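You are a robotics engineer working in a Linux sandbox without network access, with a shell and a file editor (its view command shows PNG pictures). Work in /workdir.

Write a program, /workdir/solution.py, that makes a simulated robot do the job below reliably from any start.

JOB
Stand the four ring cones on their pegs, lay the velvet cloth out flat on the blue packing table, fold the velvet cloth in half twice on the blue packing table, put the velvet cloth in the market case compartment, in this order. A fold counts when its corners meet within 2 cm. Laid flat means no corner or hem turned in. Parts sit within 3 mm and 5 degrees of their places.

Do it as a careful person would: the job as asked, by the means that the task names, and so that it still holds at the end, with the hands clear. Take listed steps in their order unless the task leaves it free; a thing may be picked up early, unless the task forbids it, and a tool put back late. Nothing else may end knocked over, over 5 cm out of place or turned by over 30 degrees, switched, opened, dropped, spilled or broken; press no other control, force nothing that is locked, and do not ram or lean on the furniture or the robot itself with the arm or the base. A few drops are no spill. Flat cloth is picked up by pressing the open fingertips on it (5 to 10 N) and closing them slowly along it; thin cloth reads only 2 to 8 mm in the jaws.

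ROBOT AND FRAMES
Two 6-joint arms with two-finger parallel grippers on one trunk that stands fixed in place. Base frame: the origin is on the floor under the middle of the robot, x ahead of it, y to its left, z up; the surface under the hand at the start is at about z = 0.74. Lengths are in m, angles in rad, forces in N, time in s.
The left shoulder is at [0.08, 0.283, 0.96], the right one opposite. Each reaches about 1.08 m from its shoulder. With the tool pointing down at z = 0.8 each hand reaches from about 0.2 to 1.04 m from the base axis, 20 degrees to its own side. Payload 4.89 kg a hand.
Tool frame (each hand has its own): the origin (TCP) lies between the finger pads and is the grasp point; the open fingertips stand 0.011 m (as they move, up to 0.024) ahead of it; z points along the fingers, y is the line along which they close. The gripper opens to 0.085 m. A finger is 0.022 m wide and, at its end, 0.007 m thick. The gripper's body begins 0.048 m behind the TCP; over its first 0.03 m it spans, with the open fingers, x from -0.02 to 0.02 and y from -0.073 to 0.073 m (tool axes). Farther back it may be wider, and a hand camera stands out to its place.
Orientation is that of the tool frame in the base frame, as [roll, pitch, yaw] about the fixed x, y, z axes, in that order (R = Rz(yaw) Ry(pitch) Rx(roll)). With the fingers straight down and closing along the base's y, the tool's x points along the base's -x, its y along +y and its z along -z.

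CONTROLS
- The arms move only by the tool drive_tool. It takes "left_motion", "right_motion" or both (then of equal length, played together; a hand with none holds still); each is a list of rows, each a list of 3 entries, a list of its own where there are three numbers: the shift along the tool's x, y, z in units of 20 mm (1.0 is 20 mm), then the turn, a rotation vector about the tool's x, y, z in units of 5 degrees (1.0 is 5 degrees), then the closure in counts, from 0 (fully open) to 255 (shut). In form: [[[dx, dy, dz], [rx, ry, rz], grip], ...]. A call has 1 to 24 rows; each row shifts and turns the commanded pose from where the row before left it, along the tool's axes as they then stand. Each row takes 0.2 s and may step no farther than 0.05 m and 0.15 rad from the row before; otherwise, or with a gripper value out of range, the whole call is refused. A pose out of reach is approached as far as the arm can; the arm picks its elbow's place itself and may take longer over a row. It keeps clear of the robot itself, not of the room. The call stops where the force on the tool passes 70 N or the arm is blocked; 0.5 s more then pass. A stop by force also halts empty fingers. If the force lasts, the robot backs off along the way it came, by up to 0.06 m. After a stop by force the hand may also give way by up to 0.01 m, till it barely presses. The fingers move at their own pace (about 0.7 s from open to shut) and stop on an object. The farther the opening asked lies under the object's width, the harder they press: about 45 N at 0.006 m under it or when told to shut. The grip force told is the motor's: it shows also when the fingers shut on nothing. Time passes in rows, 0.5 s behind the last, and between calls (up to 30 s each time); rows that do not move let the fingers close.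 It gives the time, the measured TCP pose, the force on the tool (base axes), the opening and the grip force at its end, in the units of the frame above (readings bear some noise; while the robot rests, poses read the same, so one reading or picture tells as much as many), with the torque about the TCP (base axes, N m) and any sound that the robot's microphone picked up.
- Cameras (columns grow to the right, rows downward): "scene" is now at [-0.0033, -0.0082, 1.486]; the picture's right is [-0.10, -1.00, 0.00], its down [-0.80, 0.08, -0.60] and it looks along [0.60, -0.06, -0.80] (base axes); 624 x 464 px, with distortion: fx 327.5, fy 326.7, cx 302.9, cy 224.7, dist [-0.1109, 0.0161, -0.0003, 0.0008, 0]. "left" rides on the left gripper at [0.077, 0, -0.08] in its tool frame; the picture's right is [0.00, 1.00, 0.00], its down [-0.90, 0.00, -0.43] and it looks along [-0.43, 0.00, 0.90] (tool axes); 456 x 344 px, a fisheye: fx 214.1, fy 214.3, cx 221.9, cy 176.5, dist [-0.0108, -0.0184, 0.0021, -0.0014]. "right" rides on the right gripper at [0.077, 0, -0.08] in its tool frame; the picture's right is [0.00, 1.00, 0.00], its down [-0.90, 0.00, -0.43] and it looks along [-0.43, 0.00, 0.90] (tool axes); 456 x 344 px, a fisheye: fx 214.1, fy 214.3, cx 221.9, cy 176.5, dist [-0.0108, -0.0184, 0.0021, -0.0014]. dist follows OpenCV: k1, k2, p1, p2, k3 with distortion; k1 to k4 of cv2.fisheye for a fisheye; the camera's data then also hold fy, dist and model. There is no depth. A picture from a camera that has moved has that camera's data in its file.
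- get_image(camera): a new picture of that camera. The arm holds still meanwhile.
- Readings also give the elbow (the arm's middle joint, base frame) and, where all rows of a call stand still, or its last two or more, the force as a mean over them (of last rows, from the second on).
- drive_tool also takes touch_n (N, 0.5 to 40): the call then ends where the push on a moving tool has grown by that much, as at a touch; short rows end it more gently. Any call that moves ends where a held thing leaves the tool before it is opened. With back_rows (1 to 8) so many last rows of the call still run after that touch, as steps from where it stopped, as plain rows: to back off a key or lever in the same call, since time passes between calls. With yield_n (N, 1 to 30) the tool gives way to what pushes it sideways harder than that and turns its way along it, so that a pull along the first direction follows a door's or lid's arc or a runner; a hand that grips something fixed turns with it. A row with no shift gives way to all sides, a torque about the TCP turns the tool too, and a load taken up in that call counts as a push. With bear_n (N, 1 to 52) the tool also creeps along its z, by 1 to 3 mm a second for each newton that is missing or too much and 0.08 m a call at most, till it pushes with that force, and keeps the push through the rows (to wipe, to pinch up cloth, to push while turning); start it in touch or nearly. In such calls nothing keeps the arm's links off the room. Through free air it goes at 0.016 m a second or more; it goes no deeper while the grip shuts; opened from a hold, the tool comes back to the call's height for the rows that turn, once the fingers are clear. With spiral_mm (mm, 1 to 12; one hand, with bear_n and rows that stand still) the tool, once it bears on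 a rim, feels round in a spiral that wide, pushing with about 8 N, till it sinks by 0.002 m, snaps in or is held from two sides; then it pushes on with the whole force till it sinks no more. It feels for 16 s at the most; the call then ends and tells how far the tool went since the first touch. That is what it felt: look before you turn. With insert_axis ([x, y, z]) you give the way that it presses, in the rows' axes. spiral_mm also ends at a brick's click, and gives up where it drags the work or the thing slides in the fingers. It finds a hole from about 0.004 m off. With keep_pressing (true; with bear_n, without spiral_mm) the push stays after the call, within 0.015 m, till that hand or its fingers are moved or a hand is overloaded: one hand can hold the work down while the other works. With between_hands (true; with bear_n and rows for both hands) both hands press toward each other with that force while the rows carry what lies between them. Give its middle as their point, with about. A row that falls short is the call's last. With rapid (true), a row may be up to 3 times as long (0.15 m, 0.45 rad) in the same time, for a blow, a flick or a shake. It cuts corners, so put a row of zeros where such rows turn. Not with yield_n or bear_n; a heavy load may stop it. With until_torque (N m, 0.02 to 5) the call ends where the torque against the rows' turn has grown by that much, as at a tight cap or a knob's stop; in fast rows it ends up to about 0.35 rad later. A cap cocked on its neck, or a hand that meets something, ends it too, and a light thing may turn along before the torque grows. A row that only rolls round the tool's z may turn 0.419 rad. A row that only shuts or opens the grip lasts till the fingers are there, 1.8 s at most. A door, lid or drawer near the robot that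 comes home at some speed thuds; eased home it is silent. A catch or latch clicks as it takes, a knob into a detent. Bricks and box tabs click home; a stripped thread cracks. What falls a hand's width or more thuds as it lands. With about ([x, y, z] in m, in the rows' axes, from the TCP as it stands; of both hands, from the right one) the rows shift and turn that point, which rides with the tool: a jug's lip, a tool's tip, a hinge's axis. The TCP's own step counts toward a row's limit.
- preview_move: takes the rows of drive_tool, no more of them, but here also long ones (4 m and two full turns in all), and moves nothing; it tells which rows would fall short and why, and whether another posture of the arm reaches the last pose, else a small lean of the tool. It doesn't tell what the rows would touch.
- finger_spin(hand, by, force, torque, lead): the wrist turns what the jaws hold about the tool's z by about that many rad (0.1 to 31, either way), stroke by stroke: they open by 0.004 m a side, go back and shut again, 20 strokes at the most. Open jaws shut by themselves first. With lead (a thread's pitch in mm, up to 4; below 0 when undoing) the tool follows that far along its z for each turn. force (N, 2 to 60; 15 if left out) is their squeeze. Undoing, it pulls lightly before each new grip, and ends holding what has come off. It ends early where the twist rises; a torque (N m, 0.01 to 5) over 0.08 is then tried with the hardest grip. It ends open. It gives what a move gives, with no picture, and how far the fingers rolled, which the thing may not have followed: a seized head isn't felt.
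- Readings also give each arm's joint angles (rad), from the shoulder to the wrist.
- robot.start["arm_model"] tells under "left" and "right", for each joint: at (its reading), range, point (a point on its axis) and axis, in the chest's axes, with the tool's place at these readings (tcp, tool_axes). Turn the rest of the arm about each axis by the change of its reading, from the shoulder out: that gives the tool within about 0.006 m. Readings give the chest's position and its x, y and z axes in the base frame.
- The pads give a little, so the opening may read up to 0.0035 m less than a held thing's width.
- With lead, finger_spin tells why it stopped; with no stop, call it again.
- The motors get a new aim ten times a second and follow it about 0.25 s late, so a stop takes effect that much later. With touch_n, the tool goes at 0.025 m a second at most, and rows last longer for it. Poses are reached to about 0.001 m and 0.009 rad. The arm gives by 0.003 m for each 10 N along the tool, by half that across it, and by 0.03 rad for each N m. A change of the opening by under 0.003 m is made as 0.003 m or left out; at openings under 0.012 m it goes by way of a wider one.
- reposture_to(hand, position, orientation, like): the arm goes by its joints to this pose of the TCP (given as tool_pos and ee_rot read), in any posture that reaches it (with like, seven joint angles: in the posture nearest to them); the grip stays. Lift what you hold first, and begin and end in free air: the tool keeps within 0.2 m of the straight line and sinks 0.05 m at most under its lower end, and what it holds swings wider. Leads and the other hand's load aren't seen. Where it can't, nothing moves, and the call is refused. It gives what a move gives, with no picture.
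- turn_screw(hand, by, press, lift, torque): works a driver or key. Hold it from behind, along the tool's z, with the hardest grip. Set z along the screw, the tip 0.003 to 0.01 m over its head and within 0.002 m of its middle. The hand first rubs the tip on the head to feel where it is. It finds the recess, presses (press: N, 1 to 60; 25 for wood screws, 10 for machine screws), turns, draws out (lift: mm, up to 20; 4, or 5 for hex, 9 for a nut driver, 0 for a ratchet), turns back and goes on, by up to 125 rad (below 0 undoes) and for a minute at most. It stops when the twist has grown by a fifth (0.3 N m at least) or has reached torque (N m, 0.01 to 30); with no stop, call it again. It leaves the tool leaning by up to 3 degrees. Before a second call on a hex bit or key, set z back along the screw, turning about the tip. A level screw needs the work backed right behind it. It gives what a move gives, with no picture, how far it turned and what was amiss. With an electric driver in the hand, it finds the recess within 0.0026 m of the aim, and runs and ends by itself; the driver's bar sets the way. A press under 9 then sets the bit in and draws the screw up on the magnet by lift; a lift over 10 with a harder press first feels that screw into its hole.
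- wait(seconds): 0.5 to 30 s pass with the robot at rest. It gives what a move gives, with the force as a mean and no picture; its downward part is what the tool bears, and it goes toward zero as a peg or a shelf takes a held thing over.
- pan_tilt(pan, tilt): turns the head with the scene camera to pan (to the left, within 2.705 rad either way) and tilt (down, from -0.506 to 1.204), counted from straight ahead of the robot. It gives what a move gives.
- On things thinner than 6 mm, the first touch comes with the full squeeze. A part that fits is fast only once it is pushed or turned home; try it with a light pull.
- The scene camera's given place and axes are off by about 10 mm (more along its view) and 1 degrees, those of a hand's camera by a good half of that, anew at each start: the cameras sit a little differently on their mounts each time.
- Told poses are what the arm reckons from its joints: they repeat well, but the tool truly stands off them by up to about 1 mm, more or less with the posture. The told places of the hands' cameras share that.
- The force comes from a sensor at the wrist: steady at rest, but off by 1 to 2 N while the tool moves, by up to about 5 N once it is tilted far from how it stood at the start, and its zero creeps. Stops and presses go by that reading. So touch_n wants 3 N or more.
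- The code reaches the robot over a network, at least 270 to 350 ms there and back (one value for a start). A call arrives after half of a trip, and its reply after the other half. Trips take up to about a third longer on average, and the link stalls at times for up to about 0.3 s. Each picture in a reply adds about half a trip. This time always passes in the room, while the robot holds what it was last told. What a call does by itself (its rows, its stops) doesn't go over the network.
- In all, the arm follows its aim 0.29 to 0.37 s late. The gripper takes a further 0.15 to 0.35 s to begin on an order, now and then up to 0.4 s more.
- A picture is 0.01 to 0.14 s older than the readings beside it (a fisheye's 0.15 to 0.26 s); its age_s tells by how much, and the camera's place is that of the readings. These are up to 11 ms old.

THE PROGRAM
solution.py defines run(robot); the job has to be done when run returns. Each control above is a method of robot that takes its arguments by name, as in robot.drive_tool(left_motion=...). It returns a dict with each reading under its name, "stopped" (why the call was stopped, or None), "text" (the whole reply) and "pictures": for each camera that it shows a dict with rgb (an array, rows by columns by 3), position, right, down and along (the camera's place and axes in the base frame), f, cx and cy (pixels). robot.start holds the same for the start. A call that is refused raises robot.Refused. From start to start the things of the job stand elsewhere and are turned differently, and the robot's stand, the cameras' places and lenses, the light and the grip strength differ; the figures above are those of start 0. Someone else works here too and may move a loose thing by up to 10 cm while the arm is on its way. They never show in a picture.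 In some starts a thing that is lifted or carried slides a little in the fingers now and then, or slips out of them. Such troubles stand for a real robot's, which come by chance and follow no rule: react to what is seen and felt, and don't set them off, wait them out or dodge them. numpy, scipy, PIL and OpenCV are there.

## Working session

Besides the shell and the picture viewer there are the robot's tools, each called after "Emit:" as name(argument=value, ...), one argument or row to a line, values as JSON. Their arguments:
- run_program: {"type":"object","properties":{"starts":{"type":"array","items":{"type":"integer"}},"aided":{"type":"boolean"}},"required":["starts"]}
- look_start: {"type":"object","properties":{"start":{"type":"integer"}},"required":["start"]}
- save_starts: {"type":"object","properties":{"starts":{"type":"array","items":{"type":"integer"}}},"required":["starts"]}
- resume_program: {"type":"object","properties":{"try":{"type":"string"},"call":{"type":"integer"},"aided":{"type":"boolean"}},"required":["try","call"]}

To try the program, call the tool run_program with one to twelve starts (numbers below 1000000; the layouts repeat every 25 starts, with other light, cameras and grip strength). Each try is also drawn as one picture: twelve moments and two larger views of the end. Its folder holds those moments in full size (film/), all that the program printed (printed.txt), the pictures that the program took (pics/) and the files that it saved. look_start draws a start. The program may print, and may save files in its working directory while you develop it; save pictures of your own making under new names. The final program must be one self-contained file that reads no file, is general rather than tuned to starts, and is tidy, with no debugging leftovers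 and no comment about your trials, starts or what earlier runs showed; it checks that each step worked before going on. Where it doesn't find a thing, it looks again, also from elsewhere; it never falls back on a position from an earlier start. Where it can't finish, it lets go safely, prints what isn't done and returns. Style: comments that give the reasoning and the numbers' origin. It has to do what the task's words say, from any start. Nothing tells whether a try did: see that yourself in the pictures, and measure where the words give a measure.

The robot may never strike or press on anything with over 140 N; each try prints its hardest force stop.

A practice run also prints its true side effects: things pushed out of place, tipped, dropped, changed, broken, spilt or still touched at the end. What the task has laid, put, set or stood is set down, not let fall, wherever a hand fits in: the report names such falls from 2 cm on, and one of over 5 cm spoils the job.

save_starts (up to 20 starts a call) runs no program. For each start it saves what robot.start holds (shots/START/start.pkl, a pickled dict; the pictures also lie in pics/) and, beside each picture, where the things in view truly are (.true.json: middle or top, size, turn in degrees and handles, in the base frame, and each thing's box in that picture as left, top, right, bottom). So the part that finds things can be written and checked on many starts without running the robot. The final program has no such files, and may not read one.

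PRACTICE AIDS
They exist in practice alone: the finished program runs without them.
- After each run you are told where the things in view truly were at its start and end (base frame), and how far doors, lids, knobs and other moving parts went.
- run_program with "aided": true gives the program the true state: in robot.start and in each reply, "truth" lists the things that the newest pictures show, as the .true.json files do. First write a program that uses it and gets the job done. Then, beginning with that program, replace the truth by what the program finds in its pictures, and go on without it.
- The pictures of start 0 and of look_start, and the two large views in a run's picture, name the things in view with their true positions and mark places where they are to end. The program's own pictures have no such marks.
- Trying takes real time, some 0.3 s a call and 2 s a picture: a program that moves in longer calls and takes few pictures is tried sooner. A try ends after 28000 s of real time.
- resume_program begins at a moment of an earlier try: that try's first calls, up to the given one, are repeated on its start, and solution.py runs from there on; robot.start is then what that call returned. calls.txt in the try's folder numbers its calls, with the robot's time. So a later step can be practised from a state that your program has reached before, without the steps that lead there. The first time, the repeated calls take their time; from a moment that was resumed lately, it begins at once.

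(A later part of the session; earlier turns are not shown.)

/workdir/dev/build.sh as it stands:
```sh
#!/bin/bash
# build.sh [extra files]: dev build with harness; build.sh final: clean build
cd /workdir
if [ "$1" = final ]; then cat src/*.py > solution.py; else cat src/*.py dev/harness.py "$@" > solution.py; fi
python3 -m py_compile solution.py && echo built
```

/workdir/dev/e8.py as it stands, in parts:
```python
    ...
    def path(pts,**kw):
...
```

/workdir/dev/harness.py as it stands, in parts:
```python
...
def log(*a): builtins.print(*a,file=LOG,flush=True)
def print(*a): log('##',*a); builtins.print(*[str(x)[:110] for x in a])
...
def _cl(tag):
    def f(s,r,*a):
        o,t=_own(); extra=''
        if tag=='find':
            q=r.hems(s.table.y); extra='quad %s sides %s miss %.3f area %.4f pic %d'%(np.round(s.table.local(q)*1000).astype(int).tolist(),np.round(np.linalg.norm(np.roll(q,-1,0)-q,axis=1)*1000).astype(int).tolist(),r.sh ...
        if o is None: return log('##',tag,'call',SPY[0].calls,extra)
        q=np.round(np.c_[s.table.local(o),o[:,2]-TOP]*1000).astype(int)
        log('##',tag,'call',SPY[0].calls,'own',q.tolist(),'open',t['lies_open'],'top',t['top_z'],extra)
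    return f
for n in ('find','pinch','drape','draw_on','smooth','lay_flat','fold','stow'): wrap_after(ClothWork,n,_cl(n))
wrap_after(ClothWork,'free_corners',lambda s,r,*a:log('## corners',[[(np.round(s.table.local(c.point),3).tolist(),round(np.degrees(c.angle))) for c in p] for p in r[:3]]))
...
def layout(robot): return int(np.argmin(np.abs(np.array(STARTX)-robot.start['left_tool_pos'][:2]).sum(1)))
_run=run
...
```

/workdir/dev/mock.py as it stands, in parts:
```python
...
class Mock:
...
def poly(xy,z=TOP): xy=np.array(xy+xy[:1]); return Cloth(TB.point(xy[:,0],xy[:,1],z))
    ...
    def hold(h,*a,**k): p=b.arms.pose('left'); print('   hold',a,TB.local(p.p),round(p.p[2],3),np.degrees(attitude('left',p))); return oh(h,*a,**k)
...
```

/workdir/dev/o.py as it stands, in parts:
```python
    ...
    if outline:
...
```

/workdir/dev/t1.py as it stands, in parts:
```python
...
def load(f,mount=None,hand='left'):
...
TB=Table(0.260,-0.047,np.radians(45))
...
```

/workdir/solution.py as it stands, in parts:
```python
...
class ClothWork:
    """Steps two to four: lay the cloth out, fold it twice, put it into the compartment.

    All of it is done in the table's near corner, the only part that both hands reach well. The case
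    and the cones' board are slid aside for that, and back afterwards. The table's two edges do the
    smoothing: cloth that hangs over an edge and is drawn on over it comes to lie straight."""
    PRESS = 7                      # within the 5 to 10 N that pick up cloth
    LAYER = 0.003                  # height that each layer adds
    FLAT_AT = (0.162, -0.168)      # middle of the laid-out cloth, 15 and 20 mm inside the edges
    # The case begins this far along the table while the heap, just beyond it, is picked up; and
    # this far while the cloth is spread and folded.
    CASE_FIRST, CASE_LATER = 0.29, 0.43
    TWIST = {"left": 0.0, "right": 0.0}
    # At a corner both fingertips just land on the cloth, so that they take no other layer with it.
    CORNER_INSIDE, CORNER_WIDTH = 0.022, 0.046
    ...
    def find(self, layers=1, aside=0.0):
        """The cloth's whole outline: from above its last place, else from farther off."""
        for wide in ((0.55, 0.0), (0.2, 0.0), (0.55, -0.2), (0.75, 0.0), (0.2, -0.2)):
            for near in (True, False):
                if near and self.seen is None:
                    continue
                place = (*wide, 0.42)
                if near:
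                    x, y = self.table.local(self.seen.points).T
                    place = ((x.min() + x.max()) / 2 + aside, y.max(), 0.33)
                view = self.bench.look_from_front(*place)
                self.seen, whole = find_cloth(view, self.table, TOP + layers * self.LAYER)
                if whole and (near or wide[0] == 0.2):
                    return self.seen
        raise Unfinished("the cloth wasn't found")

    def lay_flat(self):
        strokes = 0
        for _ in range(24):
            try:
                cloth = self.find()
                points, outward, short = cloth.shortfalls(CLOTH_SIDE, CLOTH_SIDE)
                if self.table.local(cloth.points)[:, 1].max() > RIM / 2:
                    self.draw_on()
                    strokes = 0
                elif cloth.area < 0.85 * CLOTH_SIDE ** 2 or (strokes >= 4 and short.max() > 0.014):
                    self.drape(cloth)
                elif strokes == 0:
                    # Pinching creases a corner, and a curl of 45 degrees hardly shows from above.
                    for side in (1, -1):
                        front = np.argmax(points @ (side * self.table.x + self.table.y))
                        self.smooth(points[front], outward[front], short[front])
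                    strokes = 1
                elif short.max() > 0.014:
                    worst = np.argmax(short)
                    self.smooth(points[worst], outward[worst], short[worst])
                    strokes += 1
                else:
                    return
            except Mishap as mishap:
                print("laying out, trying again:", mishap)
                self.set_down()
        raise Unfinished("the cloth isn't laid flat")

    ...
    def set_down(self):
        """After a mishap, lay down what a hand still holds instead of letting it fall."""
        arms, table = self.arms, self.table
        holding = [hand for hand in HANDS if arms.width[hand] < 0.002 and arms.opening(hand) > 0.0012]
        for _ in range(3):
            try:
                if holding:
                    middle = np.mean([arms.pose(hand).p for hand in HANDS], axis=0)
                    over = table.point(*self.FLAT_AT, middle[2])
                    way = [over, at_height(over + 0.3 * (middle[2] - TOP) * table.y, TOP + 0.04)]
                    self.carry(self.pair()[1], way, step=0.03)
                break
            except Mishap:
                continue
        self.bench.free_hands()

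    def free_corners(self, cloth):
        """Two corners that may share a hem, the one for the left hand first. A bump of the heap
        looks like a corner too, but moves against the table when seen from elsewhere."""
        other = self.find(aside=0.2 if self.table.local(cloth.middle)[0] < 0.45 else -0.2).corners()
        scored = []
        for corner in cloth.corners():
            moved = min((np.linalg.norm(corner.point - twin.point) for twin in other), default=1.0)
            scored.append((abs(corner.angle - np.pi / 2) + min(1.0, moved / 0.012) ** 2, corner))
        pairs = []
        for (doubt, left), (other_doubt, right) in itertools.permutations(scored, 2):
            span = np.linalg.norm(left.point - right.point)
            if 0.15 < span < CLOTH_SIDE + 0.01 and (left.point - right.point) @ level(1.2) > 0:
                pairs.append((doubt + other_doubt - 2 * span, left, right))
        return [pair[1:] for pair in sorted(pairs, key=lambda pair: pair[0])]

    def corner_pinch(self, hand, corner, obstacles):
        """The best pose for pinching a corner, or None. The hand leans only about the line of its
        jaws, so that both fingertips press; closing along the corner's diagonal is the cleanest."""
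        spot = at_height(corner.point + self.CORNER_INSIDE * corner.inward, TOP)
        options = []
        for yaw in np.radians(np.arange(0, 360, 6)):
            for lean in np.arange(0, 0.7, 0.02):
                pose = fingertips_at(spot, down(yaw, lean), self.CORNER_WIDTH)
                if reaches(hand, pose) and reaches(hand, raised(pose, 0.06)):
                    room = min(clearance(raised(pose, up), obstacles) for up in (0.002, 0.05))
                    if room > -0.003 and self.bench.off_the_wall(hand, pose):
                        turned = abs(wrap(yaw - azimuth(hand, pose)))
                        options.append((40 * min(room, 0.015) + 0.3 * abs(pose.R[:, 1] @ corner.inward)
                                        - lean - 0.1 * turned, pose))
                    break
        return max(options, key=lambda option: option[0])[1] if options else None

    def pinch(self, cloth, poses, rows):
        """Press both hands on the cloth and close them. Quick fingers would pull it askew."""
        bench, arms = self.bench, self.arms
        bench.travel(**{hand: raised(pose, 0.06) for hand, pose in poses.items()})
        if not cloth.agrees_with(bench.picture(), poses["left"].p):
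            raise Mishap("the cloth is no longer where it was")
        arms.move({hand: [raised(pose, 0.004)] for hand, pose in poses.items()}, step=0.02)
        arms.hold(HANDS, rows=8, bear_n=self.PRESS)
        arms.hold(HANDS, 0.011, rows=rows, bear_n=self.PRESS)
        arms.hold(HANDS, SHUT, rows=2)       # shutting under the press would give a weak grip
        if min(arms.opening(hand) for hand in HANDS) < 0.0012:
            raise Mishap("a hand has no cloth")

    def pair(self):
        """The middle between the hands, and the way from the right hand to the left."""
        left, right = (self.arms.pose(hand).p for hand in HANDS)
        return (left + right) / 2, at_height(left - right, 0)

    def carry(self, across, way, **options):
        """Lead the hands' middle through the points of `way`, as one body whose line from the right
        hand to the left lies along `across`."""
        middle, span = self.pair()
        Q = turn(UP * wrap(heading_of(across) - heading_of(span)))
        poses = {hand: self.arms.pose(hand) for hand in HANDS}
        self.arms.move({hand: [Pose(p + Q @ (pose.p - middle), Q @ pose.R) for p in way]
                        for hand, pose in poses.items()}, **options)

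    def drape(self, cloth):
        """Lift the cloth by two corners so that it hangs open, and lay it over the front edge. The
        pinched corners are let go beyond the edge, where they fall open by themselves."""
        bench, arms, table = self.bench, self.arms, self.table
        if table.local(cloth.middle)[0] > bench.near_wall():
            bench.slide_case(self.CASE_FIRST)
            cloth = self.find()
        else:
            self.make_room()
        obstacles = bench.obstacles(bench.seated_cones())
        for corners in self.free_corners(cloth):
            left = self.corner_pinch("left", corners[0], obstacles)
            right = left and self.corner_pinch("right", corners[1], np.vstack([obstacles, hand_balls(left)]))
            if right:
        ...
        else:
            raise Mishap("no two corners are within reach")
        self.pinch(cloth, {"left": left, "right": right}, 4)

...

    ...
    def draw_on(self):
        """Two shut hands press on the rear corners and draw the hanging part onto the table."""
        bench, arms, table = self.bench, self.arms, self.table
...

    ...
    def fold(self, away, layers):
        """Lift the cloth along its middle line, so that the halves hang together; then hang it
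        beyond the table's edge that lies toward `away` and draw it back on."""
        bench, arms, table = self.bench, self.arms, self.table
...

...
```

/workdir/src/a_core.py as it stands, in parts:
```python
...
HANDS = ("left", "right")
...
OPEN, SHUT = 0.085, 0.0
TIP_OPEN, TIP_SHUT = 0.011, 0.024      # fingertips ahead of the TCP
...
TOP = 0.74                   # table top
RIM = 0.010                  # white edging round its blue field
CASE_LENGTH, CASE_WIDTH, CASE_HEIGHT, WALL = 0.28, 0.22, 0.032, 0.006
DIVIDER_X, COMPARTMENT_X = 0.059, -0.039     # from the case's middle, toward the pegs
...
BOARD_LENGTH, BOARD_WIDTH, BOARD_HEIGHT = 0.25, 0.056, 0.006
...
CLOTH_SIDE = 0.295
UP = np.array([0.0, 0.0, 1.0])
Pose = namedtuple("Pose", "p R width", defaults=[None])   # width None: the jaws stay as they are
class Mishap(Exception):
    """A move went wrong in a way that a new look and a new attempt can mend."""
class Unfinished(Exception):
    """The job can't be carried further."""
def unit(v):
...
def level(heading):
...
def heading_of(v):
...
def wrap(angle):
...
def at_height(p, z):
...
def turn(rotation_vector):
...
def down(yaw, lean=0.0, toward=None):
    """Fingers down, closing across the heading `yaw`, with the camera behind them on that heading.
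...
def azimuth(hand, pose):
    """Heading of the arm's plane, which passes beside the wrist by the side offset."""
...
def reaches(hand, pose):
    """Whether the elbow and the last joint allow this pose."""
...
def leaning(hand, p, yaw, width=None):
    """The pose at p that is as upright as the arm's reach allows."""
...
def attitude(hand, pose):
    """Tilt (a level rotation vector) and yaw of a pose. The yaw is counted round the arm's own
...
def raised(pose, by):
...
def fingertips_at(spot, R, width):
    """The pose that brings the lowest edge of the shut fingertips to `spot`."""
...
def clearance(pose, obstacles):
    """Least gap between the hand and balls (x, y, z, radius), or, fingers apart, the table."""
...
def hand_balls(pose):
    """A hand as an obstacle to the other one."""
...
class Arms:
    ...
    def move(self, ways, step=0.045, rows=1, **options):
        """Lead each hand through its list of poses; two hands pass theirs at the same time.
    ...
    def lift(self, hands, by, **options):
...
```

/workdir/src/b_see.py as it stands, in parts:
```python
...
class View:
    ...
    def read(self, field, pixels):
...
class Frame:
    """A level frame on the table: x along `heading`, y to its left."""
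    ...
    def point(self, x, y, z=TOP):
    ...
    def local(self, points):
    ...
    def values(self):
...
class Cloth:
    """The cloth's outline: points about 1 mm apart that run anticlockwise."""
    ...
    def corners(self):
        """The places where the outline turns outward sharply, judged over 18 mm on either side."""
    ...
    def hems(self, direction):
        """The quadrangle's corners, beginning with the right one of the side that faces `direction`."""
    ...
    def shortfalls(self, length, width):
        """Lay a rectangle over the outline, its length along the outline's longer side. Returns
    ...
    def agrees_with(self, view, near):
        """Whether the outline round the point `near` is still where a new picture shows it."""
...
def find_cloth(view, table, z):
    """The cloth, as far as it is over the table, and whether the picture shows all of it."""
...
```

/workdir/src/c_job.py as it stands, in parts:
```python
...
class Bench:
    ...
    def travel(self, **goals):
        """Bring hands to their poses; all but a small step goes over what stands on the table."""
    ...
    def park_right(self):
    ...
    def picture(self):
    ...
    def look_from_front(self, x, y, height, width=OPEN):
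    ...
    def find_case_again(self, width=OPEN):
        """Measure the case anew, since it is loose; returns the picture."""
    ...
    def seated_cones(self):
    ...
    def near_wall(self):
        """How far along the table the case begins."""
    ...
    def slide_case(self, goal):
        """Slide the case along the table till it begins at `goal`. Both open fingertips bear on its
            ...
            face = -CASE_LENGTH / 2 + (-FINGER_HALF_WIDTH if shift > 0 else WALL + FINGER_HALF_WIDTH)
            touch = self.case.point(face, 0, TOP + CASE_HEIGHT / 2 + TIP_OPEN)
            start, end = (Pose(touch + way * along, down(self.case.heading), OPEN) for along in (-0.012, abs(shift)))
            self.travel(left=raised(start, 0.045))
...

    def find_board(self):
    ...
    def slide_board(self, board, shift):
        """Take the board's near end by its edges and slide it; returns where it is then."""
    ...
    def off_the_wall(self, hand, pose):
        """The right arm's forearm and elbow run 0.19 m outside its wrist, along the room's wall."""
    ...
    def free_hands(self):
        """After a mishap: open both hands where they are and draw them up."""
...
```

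```bash
cd /workdir; cat dev/x2.py; for s in 0 12 17 19 2 22 23 24 5; do echo "$s $(grep -m1 '^## corners' runs/021_start$s/log.txt | cut -c12-75) $(grep -m2 '^## pinch pose' runs/021_start$s/log.txt | sed 's/## pinch pose//; s/array//g' | tr -s ' ' | tr '\n' ' ') $(grep -m1 '^## spread' runs/021_start$s/log.txt | cut -c10-16) $(grep -m1 '^## hanging' runs/021_start$s/log.txt | sed 's/.*own//; s/open.*//; s/ //g')"; done
python3 - <<'EOF'
import json,glob,numpy as np
o=np.array([0.2605,-0.0473]); X=np.array([np.cos(.7854),np.sin(.7854)]); Y=np.array([-X[1],X[0]])
out=[]
for s in range(25):
    T={}
    for f in glob.glob(f'shots/{s}/**/*scene.true.json',recursive=True):
        for t in json.load(open(f)): T[t['name']]=t
    def cs(t):
        a=np.radians(t['yaw']); u=np.array([np.cos(a),np.sin(a)]); v=np.array([-u[1],u[0]])
        P=np.array([np.array(t['centre'][:2])+i*u*t['size'][0]/2+j*v*t['size'][1]/2 for i in(-1,1) for j in (-1,1)])-o
        return P@X,P@Y
    try:
        c=cs(T['market case']); b=cs(T['grey cone board'])
        out.append((s,int(c[0].min()*1e3),int(c[1].min()*1e3),int(c[1].max()*1e3),int(b[0].min()*1e3),int(b[1].max()*1e3),int((c[1].min()-b[1].max())*1e3)))
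    except KeyError as e: out.append((s,'no',e))
print(out)
EOF
```

```text
def dev_run(robot):
    k=layout(robot); tw=[(0,0),(-55,35),(-100,80),(-100,0)][k%4]; log('## variant',k,tw)
    ClothWork.TWIST=dict(left=np.radians(tw[0]),right=np.radians(tw[1]))
    _run(robot)
0 [[([0.816, -0.274], 105), ([0.591, -0.29], 95)], [([0.754, -0.15  left (([ 0.7961, -0.2799]), ([ -4.2493, -13.078 , -18. ]))  right (([ 0.6095, -0.287 ]), ([ 21.4695, -23.8443, 42. ]))   0.2070 [[231,-262,116],[2,-255,115],[-10,-280,395],[220,-281,361]]
12 [[([0.815, -0.272], 104), ([0.59, -0.291], 94)], [([0.752, -0.15  left (([ 0.7951, -0.279 ]), ([ -4.2493, -13.078 , -18. ]))  right (([ 0.6084, -0.2856]), ([ 21.4695, -23.8443, 42. ]))   0.2064 [[246,-250,117],[7,-261,117],[-4,-282,396],[227,-274,363]]
17 [[([0.815, -0.272], 104), ([0.591, -0.29], 98)], [([0.749, -0.15  left (([ 0.7953, -0.2798]), ([ -4.2493, -13.078 , -18. ]))  right (([ 0.6094, -0.2866]), ([ 21.4695, -23.8443, 42. ]))   0.2224 [[257,-277,120],[-10,-285,120],[-2,-290,392],[237,-277,363]]
19 [[([0.816, -0.271], 101), ([0.59, -0.29], 96)], [([0.749, -0.153  left (([ 0.7961, -0.279 ]), ([ -4.2493, -13.078 , -18. ]))  right (([ 0.6085, -0.2856]), ([ 18.8595, -25.9578, 36. ]))   0.2263 [[258,-303,114],[-7,-261,118],[-11,-291,384],[235,-281,361]]
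2 [[([0.816, -0.27], 109), ([0.592, -0.288], 95)], [([0.751, -0.15  left (([ 0.7965, -0.278 ]), ([ -4.2493, -13.078 , -18. ]))  right (([ 0.6094, -0.2825]), ([ 13.5165, -30.3585, 24. ]))   0.2223 [[269,-298,113],[-6,-287,112],[2,-303,384],[232,-281,363]]
22 [[([0.816, -0.268], 105), ([0.591, -0.288], 94)], [([0.752, -0.1  left (([ 0.797 , -0.2766]), ([ -2.859 , -13.4505, -12. ]))  right (([ 0.6092, -0.2827]), ([ 21.4695, -23.8443, 42. ]))   0.2089 [[257,-291,117],[-17,-241,127],[24,-308,389],[232,-279,365]]
23 [[([0.815, -0.271], 101), ([0.591, -0.29], 99)], [([0.753, -0.15  left (([ 0.7953, -0.2784]), ([ -4.2493, -13.078 , -18. ]))  right (([ 0.6089, -0.285 ]), ([ 24.6959, -22.2362, 48. ]))   0.2163 [[266,-302,112],[6,-244,126],[-15,-290,391],[236,-279,363]]
24 [[([0.814, -0.27], 105), ([0.59, -0.288], 95)], [([0.749, -0.152  left (([ 0.795 , -0.2778]), ([ -2.859 , -13.4505, -12. ]))  right (([ 0.6085, -0.2842]), ([ 18.8595, -25.9578, 36. ]))   0.2044 [[222,-270,120],[10,-287,112],[-12,-278,394],[216,-270,366]]
5 [[([0.815, -0.271], 106), ([0.589, -0.289], 90)], [([0.752, -0.1  left (([ 0.7953, -0.2783]), ([ -4.2493, -13.078 , -18. ]))  right (([ 0.6075, -0.285 ]), ([ 21.4695, -23.8443, 42. ]))   0.2238 [[253,-286,114],[-13,-240,127],[2,-287,396],[240,-275,363]]Traceback (most recent call last):
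  File "<stdin>", line 7, in <module>
TypeError: string indices must be integers, not 'str'
```

```bash
cd /workdir; cat dev/t1.py | head -20; grep -n -B3 -m1 '^## corners' runs/021_start5/log.txt | grep -o 'pic [0-9]*'; grep '^## find' runs/021_start5/log.txt | head -3 | grep -o 'pic [0-9]*'
python3 - <<'EOF'
import json,glob,numpy as np
o=np.array([0.2605,-0.0473]); X=np.array([np.cos(.7854),np.sin(.7854)]); Y=np.array([-X[1],X[0]])
out=[]
for s in range(25):
    T={}
    for f in glob.glob(f'shots/{s}/**/*scene.true.json',recursive=True):
        j=json.load(open(f)); j=j if isinstance(j,list) else [v for v in j.values() if isinstance(v,list)][0]
        for t in j: T[t['name']]=t
    def cs(t):
        a=np.radians(t['yaw']); u=np.array([np.cos(a),np.sin(a)]); v=np.array([-u[1],u[0]])
        P=np.array([np.array(t['centre'][:2])+i*u*t['size'][0]/2+j*v*t['size'][1]/2 for i in(-1,1) for j in (-1,1)])-o
        return P@X,P@Y
    try:
        c=cs(T['market case']); b=cs(T['grey cone board'])
        out.append((s,int(c[0].min()*1e3),int(c[1].min()*1e3),int(c[1].max()*1e3),int(b[0].min()*1e3),int(b[1].max()*1e3),int((c[1].min()-b[1].max())*1e3)))
    except KeyError as e: out.append((s,'no',e))
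print(out)
EOF
```

```text
import sys,glob,pickle,time; sys.path.insert(0,'dev')
exec(''.join(open(f).read() for f in sorted(glob.glob('src/*.py'))))
np.set_printoptions(precision=4,suppress=True,linewidth=170)
def load(f,mount=None,hand='left'):
    d=pickle.load(open(f,'rb')); cam,r,l=d[:3]
    if mount is None: mount=d[3] if len(d)>3 and d[3] is not None else np.zeros(6)
    v=View(cam,Pose(np.array(l[hand+'_tool_pos']),Rotation.from_euler('xyz',l[hand+'_ee_rot']).as_matrix(),l[hand+'_opening']),mount); v.truth=r.get('truth',[]); v.last=l
    v.T={}
    for t in v.truth: v.T.setdefault(t['name'],[]).append(t)
    return v
TB=Table(0.260,-0.047,np.radians(45))
def masks(v,tb=TB):
    im=v.picture['rgb'][:,:,::-1].copy()//2
    im[v.is_table()]=(120,60,0); im[v.is_wood()]=(0,70,120); im[v.is_velvet()]=(120,0,120); return im
def sheet(ims,cols,name='a'):
    H=max(i.shape[0] for i in ims); W=max(i.shape[1] for i in ims)
    ims=[np.pad(i,((0,H-i.shape[0]),(0,W-i.shape[1]),(0,0))) for i in ims]
    while len(ims)%cols: ims.append(ims[0]*0)
    cv2.imwrite('view/'+name+'.png',np.vstack([np.hstack(ims[i:i+cols]) for i in range(0,len(ims),cols)]))
pic 25
pic 22
pic 24
pic 25
[(0, 281, -241, -16, 240, -257, 16), (1, 275, -247, -8, 313, -309, 61), (2, 223, -254, -24, 293, -308, 53), (3, 230, -235, -6, 304, -302, 66), (4, 'no', KeyError('grey cone board')), (5, 310, -239, -19, 324, -325, 85), (6, 236, -260, -25, 284, -305, 45), (7, 'no', KeyError('grey cone board')), (8, 'no', KeyError('grey cone board')), (9, 210, -256, -12, 331, -295, 38), (10, 239, -240, -10, 272, -304, 63), (11, 'no', KeyError('grey cone board')), (12, 241, -248, -23, 289, -281, 33), (13, 245, -257, -9, 288, -285, 28), (14, 256, -262, -19, 289, -277, 14), (15, 230, -245, -10, 273, -272, 27), (16, 263, -241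, -16, 323, -309, 68), (17, 232, -256, -31, 272, -274, 18), (18, 265, -232, -7, 308, -335, 102), (19, 221, -233, -8, 284, -263, 29), (20, 'no', KeyError('grey cone board')), (21, 286, -254, -34, 305, -320, 66), (22, 228, -246, -16, 265, -278, 32), (23, 270, -256, -31, 285, -276, 19), (24, 286, -227, -2, 291, -259, 31)]
```

```bash
cd /workdir; python3 - <<'EOF'
import sys; sys.path.insert(0,'dev')
from t1 import *
v=load('runs/021_start5/p24.pkl'); cl=find_cloth(v,TB,TOP+0.003)[0]
for c in cl.corners(): print(TB.local(c.point), round(np.degrees(c.angle)), 'inward(table)', round(np.degrees(heading_of(c.inward)))-45)
EOF
XS="(0.55,0.87)" YS="(-0.36,-0.08)" OUT=1 python3 dev/o.py 2 0.7 021_start5/p24 021_start5/p25
```

```text
[ 0.8159 -0.2686] 107 inward(table) -171
[ 0.833  -0.2083] 121 inward(table) -176
[ 0.7512 -0.1503] 117 inward(table) -80
[ 0.7055 -0.1784] 137 inward(table) -60
[ 0.5915 -0.2882] 92 inward(table) 14
```

View /workdir/view/a.png

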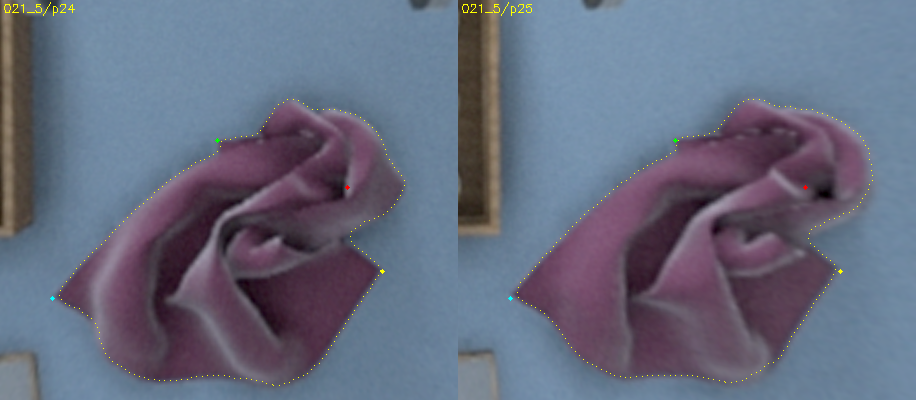

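```bash
cd /workdir; cp src/d_cloth.py dev/old_d_cloth.py; cat > src/d_cloth.py <<'EOF'


class ClothMoves:
    """The ways of handling the cloth that the steps below are made of."""
    PRESS, STEADY = 7, 4           # within the 5 to 10 N that pick up cloth; enough to drag it
    LAYER = 0.003                  # height that each layer adds
    EMPTY = 0.0012                 # jaws that read less hold nothing; two layers read 0.0024

    def __init__(self, bench):
        self.bench, self.arms, self.table = bench, bench.arms, bench.table
        self.seen = None

    def expect(self, x, y):
        """Say round which place on the table the next look should search first."""
        self.seen = Cloth(self.table.point(x + np.array([-1, 1, 1, -1, -1]) * 0.1, y + np.array([-1, -1, 1, 1, -1]) * 0.1))

    def find(self, z=TOP + LAYER, aside=0.0):
        """The cloth's whole outline: from above its last place, else from farther off."""
        for wide in ((0.55, 0.0), (0.2, 0.0), (0.55, -0.2), (0.75, 0.0), (0.2, -0.2)):
            for near in (True, False):
                if near and self.seen is None:
                    continue
                place = (*wide, 0.42)
                if near:
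                    x, y = self.table.local(self.seen.points).T
                    place = ((x.min() + x.max()) / 2 + aside, y.max(), 0.33)
                view = self.bench.look_from_front(*place)
                self.seen, whole = find_cloth(view, self.table, z)
                if whole and (near or wide[0] == 0.2):
                    return self.seen
        raise Unfinished("the cloth wasn't found")

    def make_sure(self, cloth, near):
        if not cloth.agrees_with(self.bench.picture(), near):
            raise Mishap("the cloth is no longer where it was")

    def handy(self, p, yaw):
        """Of the two upright attitudes that close across `yaw`, the one easier on the left wrist."""
        plane = azimuth("left", Pose(p, down(yaw)))
        return yaw if abs(wrap(yaw - plane)) < np.pi / 2 else yaw + np.pi

    def pinch(self, cloth, poses, rows):
        """Press the hands on the cloth and close them. Quick fingers would pull it askew."""
        arms, hands = self.arms, list(poses)
        self.bench.travel(**{hand: raised(pose, 0.06) for hand, pose in poses.items()})
        self.make_sure(cloth, poses["left"].p)
        arms.move({hand: [raised(pose, 0.004)] for hand, pose in poses.items()}, step=0.02)
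        arms.hold(hands, rows=8, bear_n=self.PRESS)
        arms.hold(hands, 0.011, rows=rows, bear_n=self.PRESS)
        arms.hold(hands, SHUT, rows=2)       # shutting under the press would give a weak grip
        if min(arms.opening(hand) for hand in hands) < self.EMPTY:
            raise Mishap("a hand has no cloth")

    def pair(self):
        """The middle between the hands, and the way from the right hand to the left."""
        left, right = (self.arms.pose(hand).p for hand in HANDS)
        return (left + right) / 2, at_height(left - right, 0)

    def carry(self, across, way, **options):
        """Lead the hands' middle through the points of `way`, as one body whose line from the right
        hand to the left lies along `across`."""
        middle, span = self.pair()
        Q = turn(UP * wrap(heading_of(across) - heading_of(span)))
        poses = {hand: self.arms.pose(hand) for hand in HANDS}
        self.arms.move({hand: [Pose(p + Q @ (pose.p - middle), Q @ pose.R) for p in way]
                        for hand, pose in poses.items()}, **options)

    def drag(self, cloth, grip, axis, layers, way):
        """Press the open left hand on the cloth at `grip`, with its fingertips in line with `axis`.
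        Slide the cloth through the points of `way`; on the first leg that axis comes to point to
        the table's front. Velvet slides more easily on the table than on itself, so folds stay."""
        arms = self.arms
        yaw = heading_of(axis) - np.pi / 2
        start = Pose(at_height(grip, TOP + TIP_OPEN + layers * self.LAYER), down(yaw), OPEN)
        self.bench.travel(left=raised(start, 0.06))
        self.make_sure(cloth, grip + 0.07 * np.cross(UP, axis))
        arms.move({"left": [start]}, step=0.015)
        arms.hold(["left"], rows=5, bear_n=self.STEADY)
        z = arms.pose("left").p[2]
        arms.move({"left": [Pose(at_height(p, z), down(self.table.heading)) for p in way]},
                  step=0.012, bear_n=self.STEADY)
        arms.lift(["left"], 0.05, step=0.02)

    def edgewise(self, frame, x, y, z, pitch, width=None):
        """The hand with its fingertips at a place in `frame`, pointing to the rear and `pitch`
        degrees down, and its jaws one above the other."""
        rear = frame.heading - np.pi / 2
        R = down(frame.heading, np.radians(90 - pitch), rear)
        return Pose(frame.point(x, y, TOP + z) - TIP_SHUT * R[:, 2], R, width)

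    def set_down(self):
        """After a mishap, lay down what a hand still holds instead of letting it fall."""
        arms, table = self.arms, self.table
        for _ in range(3):
            try:
                holding = [hand for hand in HANDS if arms.width[hand] < 0.002 and arms.opening(hand) > self.EMPTY]
                if holding:
                    middle = np.mean([arms.pose(hand).p for hand in HANDS], axis=0)
                    over = table.point(*self.FLAT_AT, middle[2])
                    way = [over, at_height(over + 0.3 * (middle[2] - TOP) * table.y, TOP + 0.04)]
                    if len(holding) == 2:
                        self.carry(self.pair()[1], way, step=0.03)
                break
            except Mishap:
                continue
        self.bench.free_hands()


class ClothWork(ClothMoves):
    """Steps two to four: lay the cloth out, fold it twice, put it into the compartment.

    The cloth is laid out in the table's near corner, the only part that both hands reach well. The
    case and the cones' board are slid aside for that, and back at the end. The table's front edge
    serves twice: cloth that is drawn on over it comes to lie straight, and cloth that juts out over
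    it can be taken by its faces, with all its layers and without a crease."""
    FLAT_AT = (0.162, -0.168)      # middle of the laid-out cloth, 15 and 20 mm inside the edges
    # Nearer than this along the front edge, a level left hand would bring its wrist into the trunk.
    EDGE_X = 0.5
    JUT, BITE = 0.03, 0.026        # one juts out with 12 mm of droop; the other leaves 4 mm to the edge
    # The case begins this far along the table while the heap, just beyond it, is picked up; and
    # this far, clear of the folded cloth at the edge, from then on.
    CASE_FIRST, CASE_LATER = 0.29, 0.605
    # At a corner both fingertips just land on the cloth, so that they take no other layer with it.
    CORNER_INSIDE, CORNER_WIDTH = 0.022, 0.046
    RIDGE = (0.03, 0.05, 6)

    def __init__(self, bench):
        super().__init__(bench)
        self.case_home = self.board_home = None

    def run(self):
        self.case_home = self.bench.near_wall()
        self.lay_flat()
        self.first_fold(self.find())
        self.second_fold(self.find(TOP + 2 * self.LAYER))
        self.stow(self.find(TOP + 3 * self.LAYER))
        self.tidy()
        self.find()

    def lay_flat(self):
        strokes = 0
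        for _ in range(24):
            try:
                cloth = self.find()
                points, outward, short = cloth.shortfalls(CLOTH_SIDE, CLOTH_SIDE)
                if self.table.local(cloth.points)[:, 1].max() > RIM / 2:
                    self.draw_on()
                    strokes = 0
                elif cloth.area < 0.85 * CLOTH_SIDE ** 2 or (strokes >= 4 and short.max() > 0.014):
                    self.drape(cloth)
                elif strokes == 0:
                    # Pinching creases a corner, and a curl of 45 degrees hardly shows from above.
                    for side in (1, -1):
                        front = np.argmax(points @ (side * self.table.x + self.table.y))
                        self.smooth(points[front], outward[front], short[front])
                    strokes = 1
                elif short.max() > 0.014:
                    worst = np.argmax(short)
                    self.smooth(points[worst], outward[worst], short[worst])
                    strokes += 1
                else:
                    return
            except Mishap as mishap:
                print("laying out, trying again:", mishap)
                self.set_down()
        raise Unfinished("the cloth isn't laid flat")

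    def smooth(self, point, outward, short):
        """Stroke outward, just clear of the cloth, so as to turn back what is turned over; a flap
        reaches twice as far in as the outline stays behind. Pressing alone leaves the crease in the
        velvet, so the fingers then raise a low ridge, which bends it the other way, and undo it."""
        width = 0.044
        R = down(self.handy(point, heading_of(outward) + np.pi / 2))
        start, end = (fingertips_at(point - (inside + width / 2) * outward + self.LAYER * UP, R, width)
                      for inside in (2 * max(short, 0.007) + 0.03, 0.0105))
        self.bench.travel(left=raised(start, 0.03))
        self.arms.move({"left": [start, end]}, step=0.008)
        self.arms.hold(["left"], rows=6, bear_n=5)
        for opening in (0.026, width):
            self.arms.hold(["left"], opening, rows=4, bear_n=5)
        self.arms.lift(["left"], 0.04, step=0.02)

    def free_corners(self, cloth):
        """Two corners that may share a hem, the one for the left hand first. A bump of the heap
        looks like a corner too, but moves against the table when seen from elsewhere."""
        other = self.find(aside=0.2 if self.table.local(cloth.middle)[0] < 0.45 else -0.2).corners()
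        scored = []
        for corner in cloth.corners():
            moved = min((np.linalg.norm(corner.point - twin.point) for twin in other), default=1.0)
            scored.append((abs(corner.angle - np.pi / 2) + min(1.0, moved / 0.012) ** 2, corner))
        pairs = []
        for (doubt, left), (other_doubt, right) in itertools.permutations(scored, 2):
            span = np.linalg.norm(left.point - right.point)
            if 0.15 < span < CLOTH_SIDE + 0.01 and (left.point - right.point) @ level(1.2) > 0:
                pairs.append((doubt + other_doubt - 2 * span, left, right))
        return [pair[1:] for pair in sorted(pairs, key=lambda pair: pair[0])]

    def corner_pinch(self, hand, corner, obstacles):
        """The best pose for pinching a corner, or None. The hand leans only about the line of its
        jaws, so that both fingertips press; closing along the corner's diagonal is the cleanest."""
        spot = at_height(corner.point + self.CORNER_INSIDE * corner.inward, TOP)
        options = []
        for yaw in np.radians(np.arange(0, 360, 6)):
            for lean in np.arange(0, 0.7, 0.02):
                pose = fingertips_at(spot, down(yaw, lean), self.CORNER_WIDTH)
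                if reaches(hand, pose) and reaches(hand, raised(pose, 0.06)):
                    room = min(clearance(raised(pose, up), obstacles) for up in (0.002, 0.05))
                    if room > -0.003 and self.bench.off_the_wall(hand, pose):
                        turned = abs(wrap(yaw - azimuth(hand, pose)))
                        options.append((40 * min(room, 0.015) + 0.3 * abs(pose.R[:, 1] @ corner.inward)
                                        - lean - 0.1 * turned, pose))
                    break
        return max(options, key=lambda option: option[0])[1] if options else None

    def drape(self, cloth):
        """Lift the cloth by two corners so that it hangs open, and lay it over the front edge. The
        pinched corners are let go beyond the edge, where they fall open by themselves."""
        bench, arms, table = self.bench, self.arms, self.table
        if table.local(cloth.middle)[0] > bench.near_wall():
            bench.slide_case(self.CASE_FIRST)
            cloth = self.find()
        else:
            self.make_room()
        obstacles = bench.obstacles(bench.seated_cones())
        for corners in self.free_corners(cloth):
            left = self.corner_pinch("left", corners[0], obstacles)
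            right = left and self.corner_pinch("right", corners[1], np.vstack([obstacles, hand_balls(left)]))
            if right:
                break
        else:
            raise Mishap("no two corners are within reach")
        self.pinch(cloth, {"left": left, "right": right}, 4)

        middle, span = self.pair()
        yaws = {hand: attitude(hand, arms.pose(hand))[2] for hand in HANDS}
        # Once the cloth hangs, each corner is turned as it would lie in the flat cloth: with its
        # diagonal 45 degrees off the hem, to the side where the rest of the cloth lay.
        body = np.sign(np.cross(span, cloth.middle - middle)[2]) * np.pi / 4
        twists = {"left": wrap(heading_of(-span) - body - heading_of(corners[0].inward)),
                  "right": wrap(heading_of(span) + body - heading_of(corners[1].inward))}

        def held(p, across, spread, twisted=True):
            swing = wrap(heading_of(across) - heading_of(span))
            return [leaning(hand, p + side * spread / 2 * unit(across), yaws[hand] + swing + twisted * twists[hand])
                    for hand, side in zip(HANDS, (1, -1))]

        def lead(pairs, **options):
            return arms.move(dict(zip(HANDS, zip(*pairs))), **options)

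        start = min(np.linalg.norm(span), 0.2)       # each pinch takes up to 40 mm of the hem
        x = min(self.FLAT_AT[0], bench.near_wall() - 0.165)
        over = table.point(x, -0.28, 1.13)           # the hanging cloth clears the cones
        toward = at_height(over - middle, 0)
        rise = [at_height(middle + min(1.0, drawn / np.linalg.norm(toward)) * toward, z)
                for drawn, z in ((0.012, 0.83), (0.07, 0.98), (0.17, 1.12))]
        lead([held(p, span, start, p is rise[-1]) for p in rise], step=0.03)
        lead([held(over, table.x, start)], step=0.03)
        lead([held(over, table.x, CLOTH_SIDE - 0.04)], step=0.002, touch_n=6)
        spread = np.linalg.norm(self.pair()[1])
        self.hanging()
        way = [table.point(x, y, z) for y, z in ((-0.3, 1.03), (-0.22, 0.985), (-0.1, 0.89), (0.0, 0.8), (0.045, 0.772))]
        lead([held(p, table.x, spread) for p in way], step=0.03)
        arms.hold(HANDS, 0.05)
        arms.lift(HANDS, 0.1, step=0.03)
        bench.park_right()
        self.expect(x, -0.1)

    def hanging(self):
        pass

    def make_room(self):
        bench = self.bench
        bench.slide_case(self.CASE_LATER)
        board = bench.find_board()
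        if board is None:
            return
        ends = np.meshgrid(np.linspace(-1, 1, 26) * BOARD_LENGTH / 2, np.array([-1, 1]) * BOARD_WIDTH / 2)
        x, y = self.table.local(board.point(*ends)).reshape(-1, 2).T
        shift = self.FLAT_AT[0] + CLOTH_SIDE / 2 + 0.01 - x[y > self.FLAT_AT[1] - CLOTH_SIDE / 2 - 0.01].min(initial=1.0)
        if shift > 0:
            self.board_home = self.board_home or board
            bench.slide_board(board, (shift + 0.015) * self.table.x)

    def draw_on(self):
        """Two shut hands press on the rear corners and draw the hanging part onto the table."""
        bench, arms, table = self.bench, self.arms, self.table
        self.make_room()
        cloth = self.find()
        left, right = (cloth.points[np.argmax(cloth.points @ (side * table.x - table.y))] for side in (1, -1))
        across = unit(left - right)
        inward = 0.02 * np.cross(UP, across)
        heading = heading_of(across)
        poses = {"left": fingertips_at(left - 0.03 * across + inward, down(heading - np.pi / 2), SHUT),
                 "right": fingertips_at(right + 0.03 * across + inward, down(heading), SHUT)}
        bench.travel(**{hand: raised(pose, 0.04) for hand, pose in poses.items()})
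        arms.move({hand: [raised(pose, 0.002)] for hand, pose in poses.items()}, step=0.015)
        arms.hold(HANDS, rows=5, bear_n=self.STEADY)
        goal = table.point(self.FLAT_AT[0], self.FLAT_AT[1] - CLOTH_SIDE / 2 + 0.02, self.pair()[0][2])
        self.carry(table.x, [goal], step=0.012, bear_n=self.STEADY)
        arms.lift(HANDS, 0.05, step=0.02)
        bench.park_right()

    def first_fold(self, cloth):
        """Lift the cloth along its middle line, so that the halves hang together; then hang it
        beyond the table's front edge and draw it back on."""
        arms, table = self.arms, self.table
        inside, width, rows = self.RIDGE
        a, b, c, d = cloth.hems(table.y)
        left, right = (a + d) / 2, (b + c) / 2
        across = unit(left - right)
        self.pinch(cloth, {"left": fingertips_at(left - inside * across, down(heading_of(-across)), width),
                           "right": fingertips_at(right + inside * across, down(heading_of(across)), width)}, rows)
        middle, span = self.pair()
        self.carry(span, [middle + 0.03 * UP, middle + 0.155 * UP], step=0.02)
        x = table.local(middle)[0]
        self.carry(table.x, [table.point(x, y, z) for y, z in ((0.04, 0.915), (0.04, 0.785), (0.0, 0.775), (-0.18, 0.772))],
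                   step=0.02)
        # The finger that follows brushes the pinched ridge down.
        arms.hold(HANDS, 0.04)
        self.carry(table.x, [table.point(x, -0.21, z) for z in (0.782, 0.85)], step=0.02)
        self.bench.park_right()

    def take_at_edge(self, layers):
        """Close the level left hand on what juts out over the front edge. The jaws go round the
        drooping cloth, and come up to its own level as they close."""
        arms, table = self.arms, self.table
        y, width, top = RIM + self.JUT - self.BITE, 0.04 + 0.004 * layers, layers * self.LAYER
        self.bench.travel(left=self.edgewise(table, self.EDGE_X, y + 0.02, 0.1, 70, width))
        arms.move({"left": [self.edgewise(table, self.EDGE_X, y + 0.045, top / 2 - 0.009, 5)]}, step=0.03)
        arms.move({"left": [self.edgewise(table, self.EDGE_X, y, top / 2 - 0.009, 5)]}, step=0.01, touch_n=5)
        arms.move({"left": [raised(arms.pose("left"), 0.008)._replace(width=0.014)]}, rows=4)
        arms.hold(["left"], SHUT)
        if arms.opening("left") < self.EMPTY:
            raise Mishap("the jaws missed the cloth at the edge")

    def second_fold(self, cloth):
        """Turn the folded cloth so that one end juts out, and carry that end over to the other."""
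        arms, table = self.arms, self.table
        a, b, c, d = cloth.hems(table.x)
        middle, axis = (a + b + c + d) / 4, (a + b - c - d) / 2
        crease = RIM + self.JUT - np.linalg.norm(axis) / 2
        self.drag(cloth, middle, unit(axis), 2, [table.point(x, crease) for x in (table.local(middle)[0], self.EDGE_X)])
        self.expect(self.EDGE_X, crease)
        cloth = self.find(TOP + 2 * self.LAYER)
        self.take_at_edge(2)

        def arc(degrees):       # the hand leans back as far as it can reach, up to 45 degrees
            angle, radius = np.radians(degrees), RIM + self.JUT - self.BITE - crease
            for pitch in range(min(degrees, 135), 0, -1):
                pose = self.edgewise(table, self.EDGE_X, crease + radius * np.cos(angle),
                                     2 * self.LAYER + radius * np.sin(angle), pitch)
                if reaches("left", pose):
                    return pose
            raise Mishap("the fold is out of reach")

        arms.move({"left": [arc(degrees) for degrees in range(5, 91, 5)]}, step=0.02)
        self.make_sure(cloth, table.point(self.EDGE_X - CLOTH_SIDE / 4, crease - CLOTH_SIDE / 2))
        arms.move({"left": [arc(degrees) for degrees in (*range(95, 180, 5), 178)]}, step=0.02)
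        # The front finger strokes down the end that the jaws held up, and presses it.
        arms.hold(["left"], 0.024, rows=2)
        end = crease - CLOTH_SIDE / 2
        arms.move({"left": [self.edgewise(table, self.EDGE_X, end + 0.01, 0.017, 110),
                            self.edgewise(table, self.EDGE_X, end - 0.012, 0.013, 90)]}, step=0.008)
        arms.hold(["left"], rows=5, bear_n=self.STEADY)
        arms.lift(["left"], 0.05, step=0.02)

    def stow(self, cloth):
        """Take the folded cloth by its last fold, from which all layers hang alike, and lay it
        into the compartment the same way up."""
        bench, arms, table = self.bench, self.arms, self.table
        a, b, c, d = cloth.hems(table.y)
        axis = unit(a + b - c - d)
        back = CLOTH_SIDE / 4
        self.drag(cloth, (a + b) / 2 - back * axis, axis, 4, [table.point(self.EDGE_X, RIM + self.JUT - back)])
        bench.find_case_again()
        self.take_at_edge(4)
        # From 0.18 m the hems hang 20 mm above the case's walls.
        way = [self.edgewise(table, self.EDGE_X, y, z, pitch)
               for y, z, pitch in ((0.012, 0.02, 10), (-0.02, 0.08, 50), (-0.06, 0.13, 70), (-0.07, 0.18, 75))]
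        x = COMPARTMENT_X + 0.008       # toward the divider, to leave room for the fingers that pull the case
        arms.move({"left": way + [self.edgewise(bench.case, x, -0.055, 0.18, 75)]}, step=0.02)
        arms.move({"left": [self.edgewise(bench.case, x, y, z, pitch) for y, z, pitch in
                            ((-0.055, 0.14, 70), (-0.03, 0.11, 65), (0.012, 0.062, 55), (0.045, 0.02, 50))]}, step=0.012)
        arms.hold(["left"], 0.02, rows=2)
        here = arms.pose("left")
        arms.move({"left": [Pose(here.p - back * here.R[:, 2] + up * UP, here.R) for back, up in ((0.04, 0.0), (0.05, 0.05))]},
                  step=0.01)
        self.expect(*table.local(bench.case.point(x, 0.0)))
        self.find(TOP + WALL + 3 * self.LAYER)

    def tidy(self):
        bench = self.bench
        board = self.board_home and bench.find_board()
        if board:
            bench.slide_board(board, self.board_home.origin - board.origin)
        bench.find_case_again()
        bench.slide_case(self.case_home)
        self.expect(*self.table.local(bench.case.point(COMPARTMENT_X, 0.0)))
EOF
python3 - <<'EOF'
s=open('src/c_job.py').read()
s=s.replace("TOP + CASE_HEIGHT / 2 + TIP_OPEN)","TOP + 0.02 + TIP_OPEN)").replace("for along in (-0.012, abs(shift))","for along in (-0.007, abs(shift))")
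open('src/c_job.py','w').write(s)
s=open('dev/harness.py').read()
s=s.replace("for n in ('find','pinch','drape','draw_on','smooth','lay_flat','fold','stow')","for n in ('find','pinch','drape','draw_on','smooth','lay_flat','first_fold','second_fold','stow','drag','take_at_edge','tidy')")
s=s.replace("r.shortfalls(*{1:(.295,.295),2:(.295,.1475),4:(.1475,.1475)}[a[0] if a else 1])[2].max()","r.shortfalls(*((.295,.295) if r.area>0.06 else (.295,.1475) if r.area>0.033 else (.1475,.1475)))[2].max()")
s=s.replace("""        log('##',tag,'call',SPY[0].calls,'own',q.tolist(),""","""        if tag in ('pinch','take_at_edge'): extra=' '.join('o%.1f g%.0f'%(s.arms.opening(h)*1000,s.arms.now[h+'_finger_force']) for h in HANDS)
        D=np.linalg.norm(o[:,None]-o[None],axis=2)*1000; H=np.linalg.norm((o[:,None]-o[None])[...,:2],axis=2)*1000
        if tag=='first_fold': extra='GAPS %s'%np.round(np.sort(D[np.triu_indices(4,1)])[:2]).tolist()
        if tag in ('second_fold','stow','tidy'): extra='GAP3d %.0f level %.0f'%(D.max(),H.max())
        log('##',tag,'call',SPY[0].calls,'own',q.tolist(),""")
open('dev/harness.py','w').write(s)
EOF
cat > dev/x2.py <<'EOF'
def dev_run(robot):
    k=layout(robot); v=[(0.03,0.05,6),(0.059,0.05,6),(0.03,0.044,6),(0.044,0.047,8)][k%4]; log('## variant',k,v)
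    ClothWork.RIDGE=v
    _run(robot)
EOF
dev/build.sh dev/x2.py; cat dev/mock.py | head -50
```

```text
built
from t1 import *
class Mock:
    """kinematic stand-in: integrates rows, checks limits; no pictures"""
    def __init__(s):
        s.P={'left':Pose(np.array([0.5,0.35,1.01]),down(0),OPEN),'right':Pose(np.array([0.28,-0.27,1.05]),down(np.pi/4),OPEN)}; s.t=0; s.thick=0.003; s.start=s.reply(); s.n=0
    def reply(s):
        r=dict(stopped=None,text='',t=s.t)
        for h,p in s.P.items(): r[h+'_tool_pos']=p.p; r[h+'_ee_rot']=Rotation.from_matrix(p.R).as_euler('xyz'); r[h+'_opening']=max(p.width,s.thick); r[h+'_ft_force']=[0,0,0]
        return r
    def drive_tool(s,**kw):
        s.n+=1
        for h in HANDS:
            for d,r,g in kw.get(h+'_motion',[]):
                d=np.array(d)*0.02; r=np.radians(r)*5; assert np.linalg.norm(d)<0.0501 and np.linalg.norm(r)<0.1501,(d,r)
                p=s.P[h]; s.P[h]=p=Pose(p.p+p.R@d,p.R@turn(r),OPEN*(1-g/255))
                if not reaches(h,p): print('  no reach',s.n,h,TB.local(p.p),p.p[2],np.degrees(attitude(h,p)))
        s.t+=0.9+0.2*len(kw.get('left_motion') or kw.get('right_motion'))
        return s.reply()
def poly(xy,z=TOP): xy=np.array(xy+xy[:1]); return Cloth(TB.point(xy[:,0],xy[:,1],z))
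def bench(near=0.315):
    m=Mock(); b=Bench(m); b.table=TB; b.case=Frame(*TB.point(near+0.14,-0.14)[:2],TB.heading); b.picture=lambda:None; b.find_case_again=lambda *a:None; return m,b
if __name__=='__main__':
    m,b=bench(); Cloth.agrees_with=lambda *a:True
    A,B=[find_cloth(load('runs/'+f+'.pkl'),TB,TOP)[0] for f in ('018_start0/p05','018_start17/p06')]
    w=ClothWork(b); w.find=lambda *a,**k:B
    print([[(np.round(TB.local(c.point),3).tolist(),round(np.degrees(c.angle))) for c in p] for p in w.free_corners(A)[:3]])
    old=w.pinch
    def pinch(c,poses,rows): print({h:(TB.local(p.p),np.degrees(attitude(h,p))) for h,p in poses.items()}); old(c,poses,rows)
    w.pinch=pinch; w.TWIST=dict(left=np.radians(-100),right=np.radians(80)); t0=time.time(); w.drape(A); print('drape',m.t,time.time()-t0)
    b.find_board=lambda:Frame(*TB.point(0.37,-0.29)[:2],TB.heading); m.thick=0.056
    w.find=lambda *a,**k:w.seen; w.draw_on(); print('draw',m.t)
    w.find=lambda *a,**k:poly([[0.015,-0.315],[0.31,-0.315],[0.31,-0.02],[0.015,-0.02]]); P,O,S=w.find().shortfalls(.295,.295); print(S.max()); [w.smooth(P[i],O[i],S[i]) for i in range(len(P))]; w.fold(TB.y,1); print('fold',m.t)
    w.find=lambda *a,**k:poly([[0.015,-0.18],[0.31,-0.18],[0.31,-0.035],[0.015,-0.035]]); w.fold(-TB.x,2); print('fold',m.t)
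    w.case_home=0.25; w.tidy()
    w.find=lambda *a,**k:poly([[0.035,-0.18],[0.18,-0.18],[0.18,-0.035],[0.035,-0.035]]); w.stow(); print('stow',m.t,m.n)
    c=ConeWork(b); m.thick=0.03; c.look_closely=lambda cone,o:cone; c.free_spots=lambda:TB.point(*np.meshgrid(np.arange(0.07,0.19,0.02),np.arange(-0.4,-0.09,0.03))).reshape(-1,3)
    oh=b.arms.hold
    def hold(h,*a,**k): p=b.arms.pose('left'); print('   hold',a,TB.local(p.p),round(p.p[2],3),np.degrees(attitude('left',p))); return oh(h,*a,**k)
    b.arms.hold=hold
    for x,y,hd,z in((0.4,-0.36,0.3,0.015),(0.35,-0.14,2,0.021),(0.4,-0.275,0.8,0.015)):
        t0=time.time(); k=Cone(TB.point(x,y,TOP+z),level(hd)); c.stand_up(k,[k]); print(time.time()-t0)
```

```bash
cd /workdir; python3 - <<'EOF'
s=open('dev/mock.py').read()
s=s[:s.index("if __name__")]
open('dev/mock.py','w').write(s)
EOF
cat > dev/m1.py <<'EOF'
from mock import *
m,b=bench(); Cloth.agrees_with=lambda *a:True
A,B=[find_cloth(load('runs/'+f+'.pkl'),TB,TOP)[0] for f in ('021_start5/p24','021_start5/p25')]
w=ClothWork(b); w.find=lambda *a,**k:B if k else A
w.hanging=lambda:print('hang',[np.degrees(attitude(h,b.arms.pose(h))) for h in HANDS])
w.drape(A); print('drape',m.t)
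b.find_board=lambda:Frame(*TB.point(0.37,-0.29)[:2],TB.heading); m.thick=0.056
w.find=lambda *a,**k:w.seen; w.draw_on(); print('draw',m.t); m.thick=0.003
F=poly([[0.015,-0.315],[0.31,-0.315],[0.31,-0.02],[0.015,-0.02]]); P,O,S=F.shortfalls(.295,.295); [w.smooth(P[i],O[i],S[i]) for i in range(len(P))]; w.first_fold(F); print('fold',m.t)
w.second_fold(poly([[0.015,-0.195],[0.31,-0.195],[0.31,-0.047],[0.015,-0.047]])); print('fold',m.t)
w.stow(poly([[0.425,-0.26],[0.575,-0.26],[0.575,-0.11],[0.425,-0.11]])); print('stow',m.t,m.n)
w.case_home=0.25; w.tidy(); print(m.t)
EOF
python3 dev/m1.py 2>&1 | tail -20
```

```text
hang [array([ -0.    ,  -0.    , -71.0435]), array([-0.    , -0.    , 79.9145])]
drape 42.00000000000001
draw 82.4
fold 421.4999999999996
fold 466.7999999999995
stow 503.89999999999947 219
Traceback (most recent call last):
  File "/workdir/dev/m1.py", line 12, in <module>
    w.case_home=0.25; w.tidy(); print(m.t)
                      ~~~~~~^^
  File "<string>", line 1520, in tidy
  File "<string>", line 869, in slide_board
t1.Mishap: the jaws didn't close on the board
```

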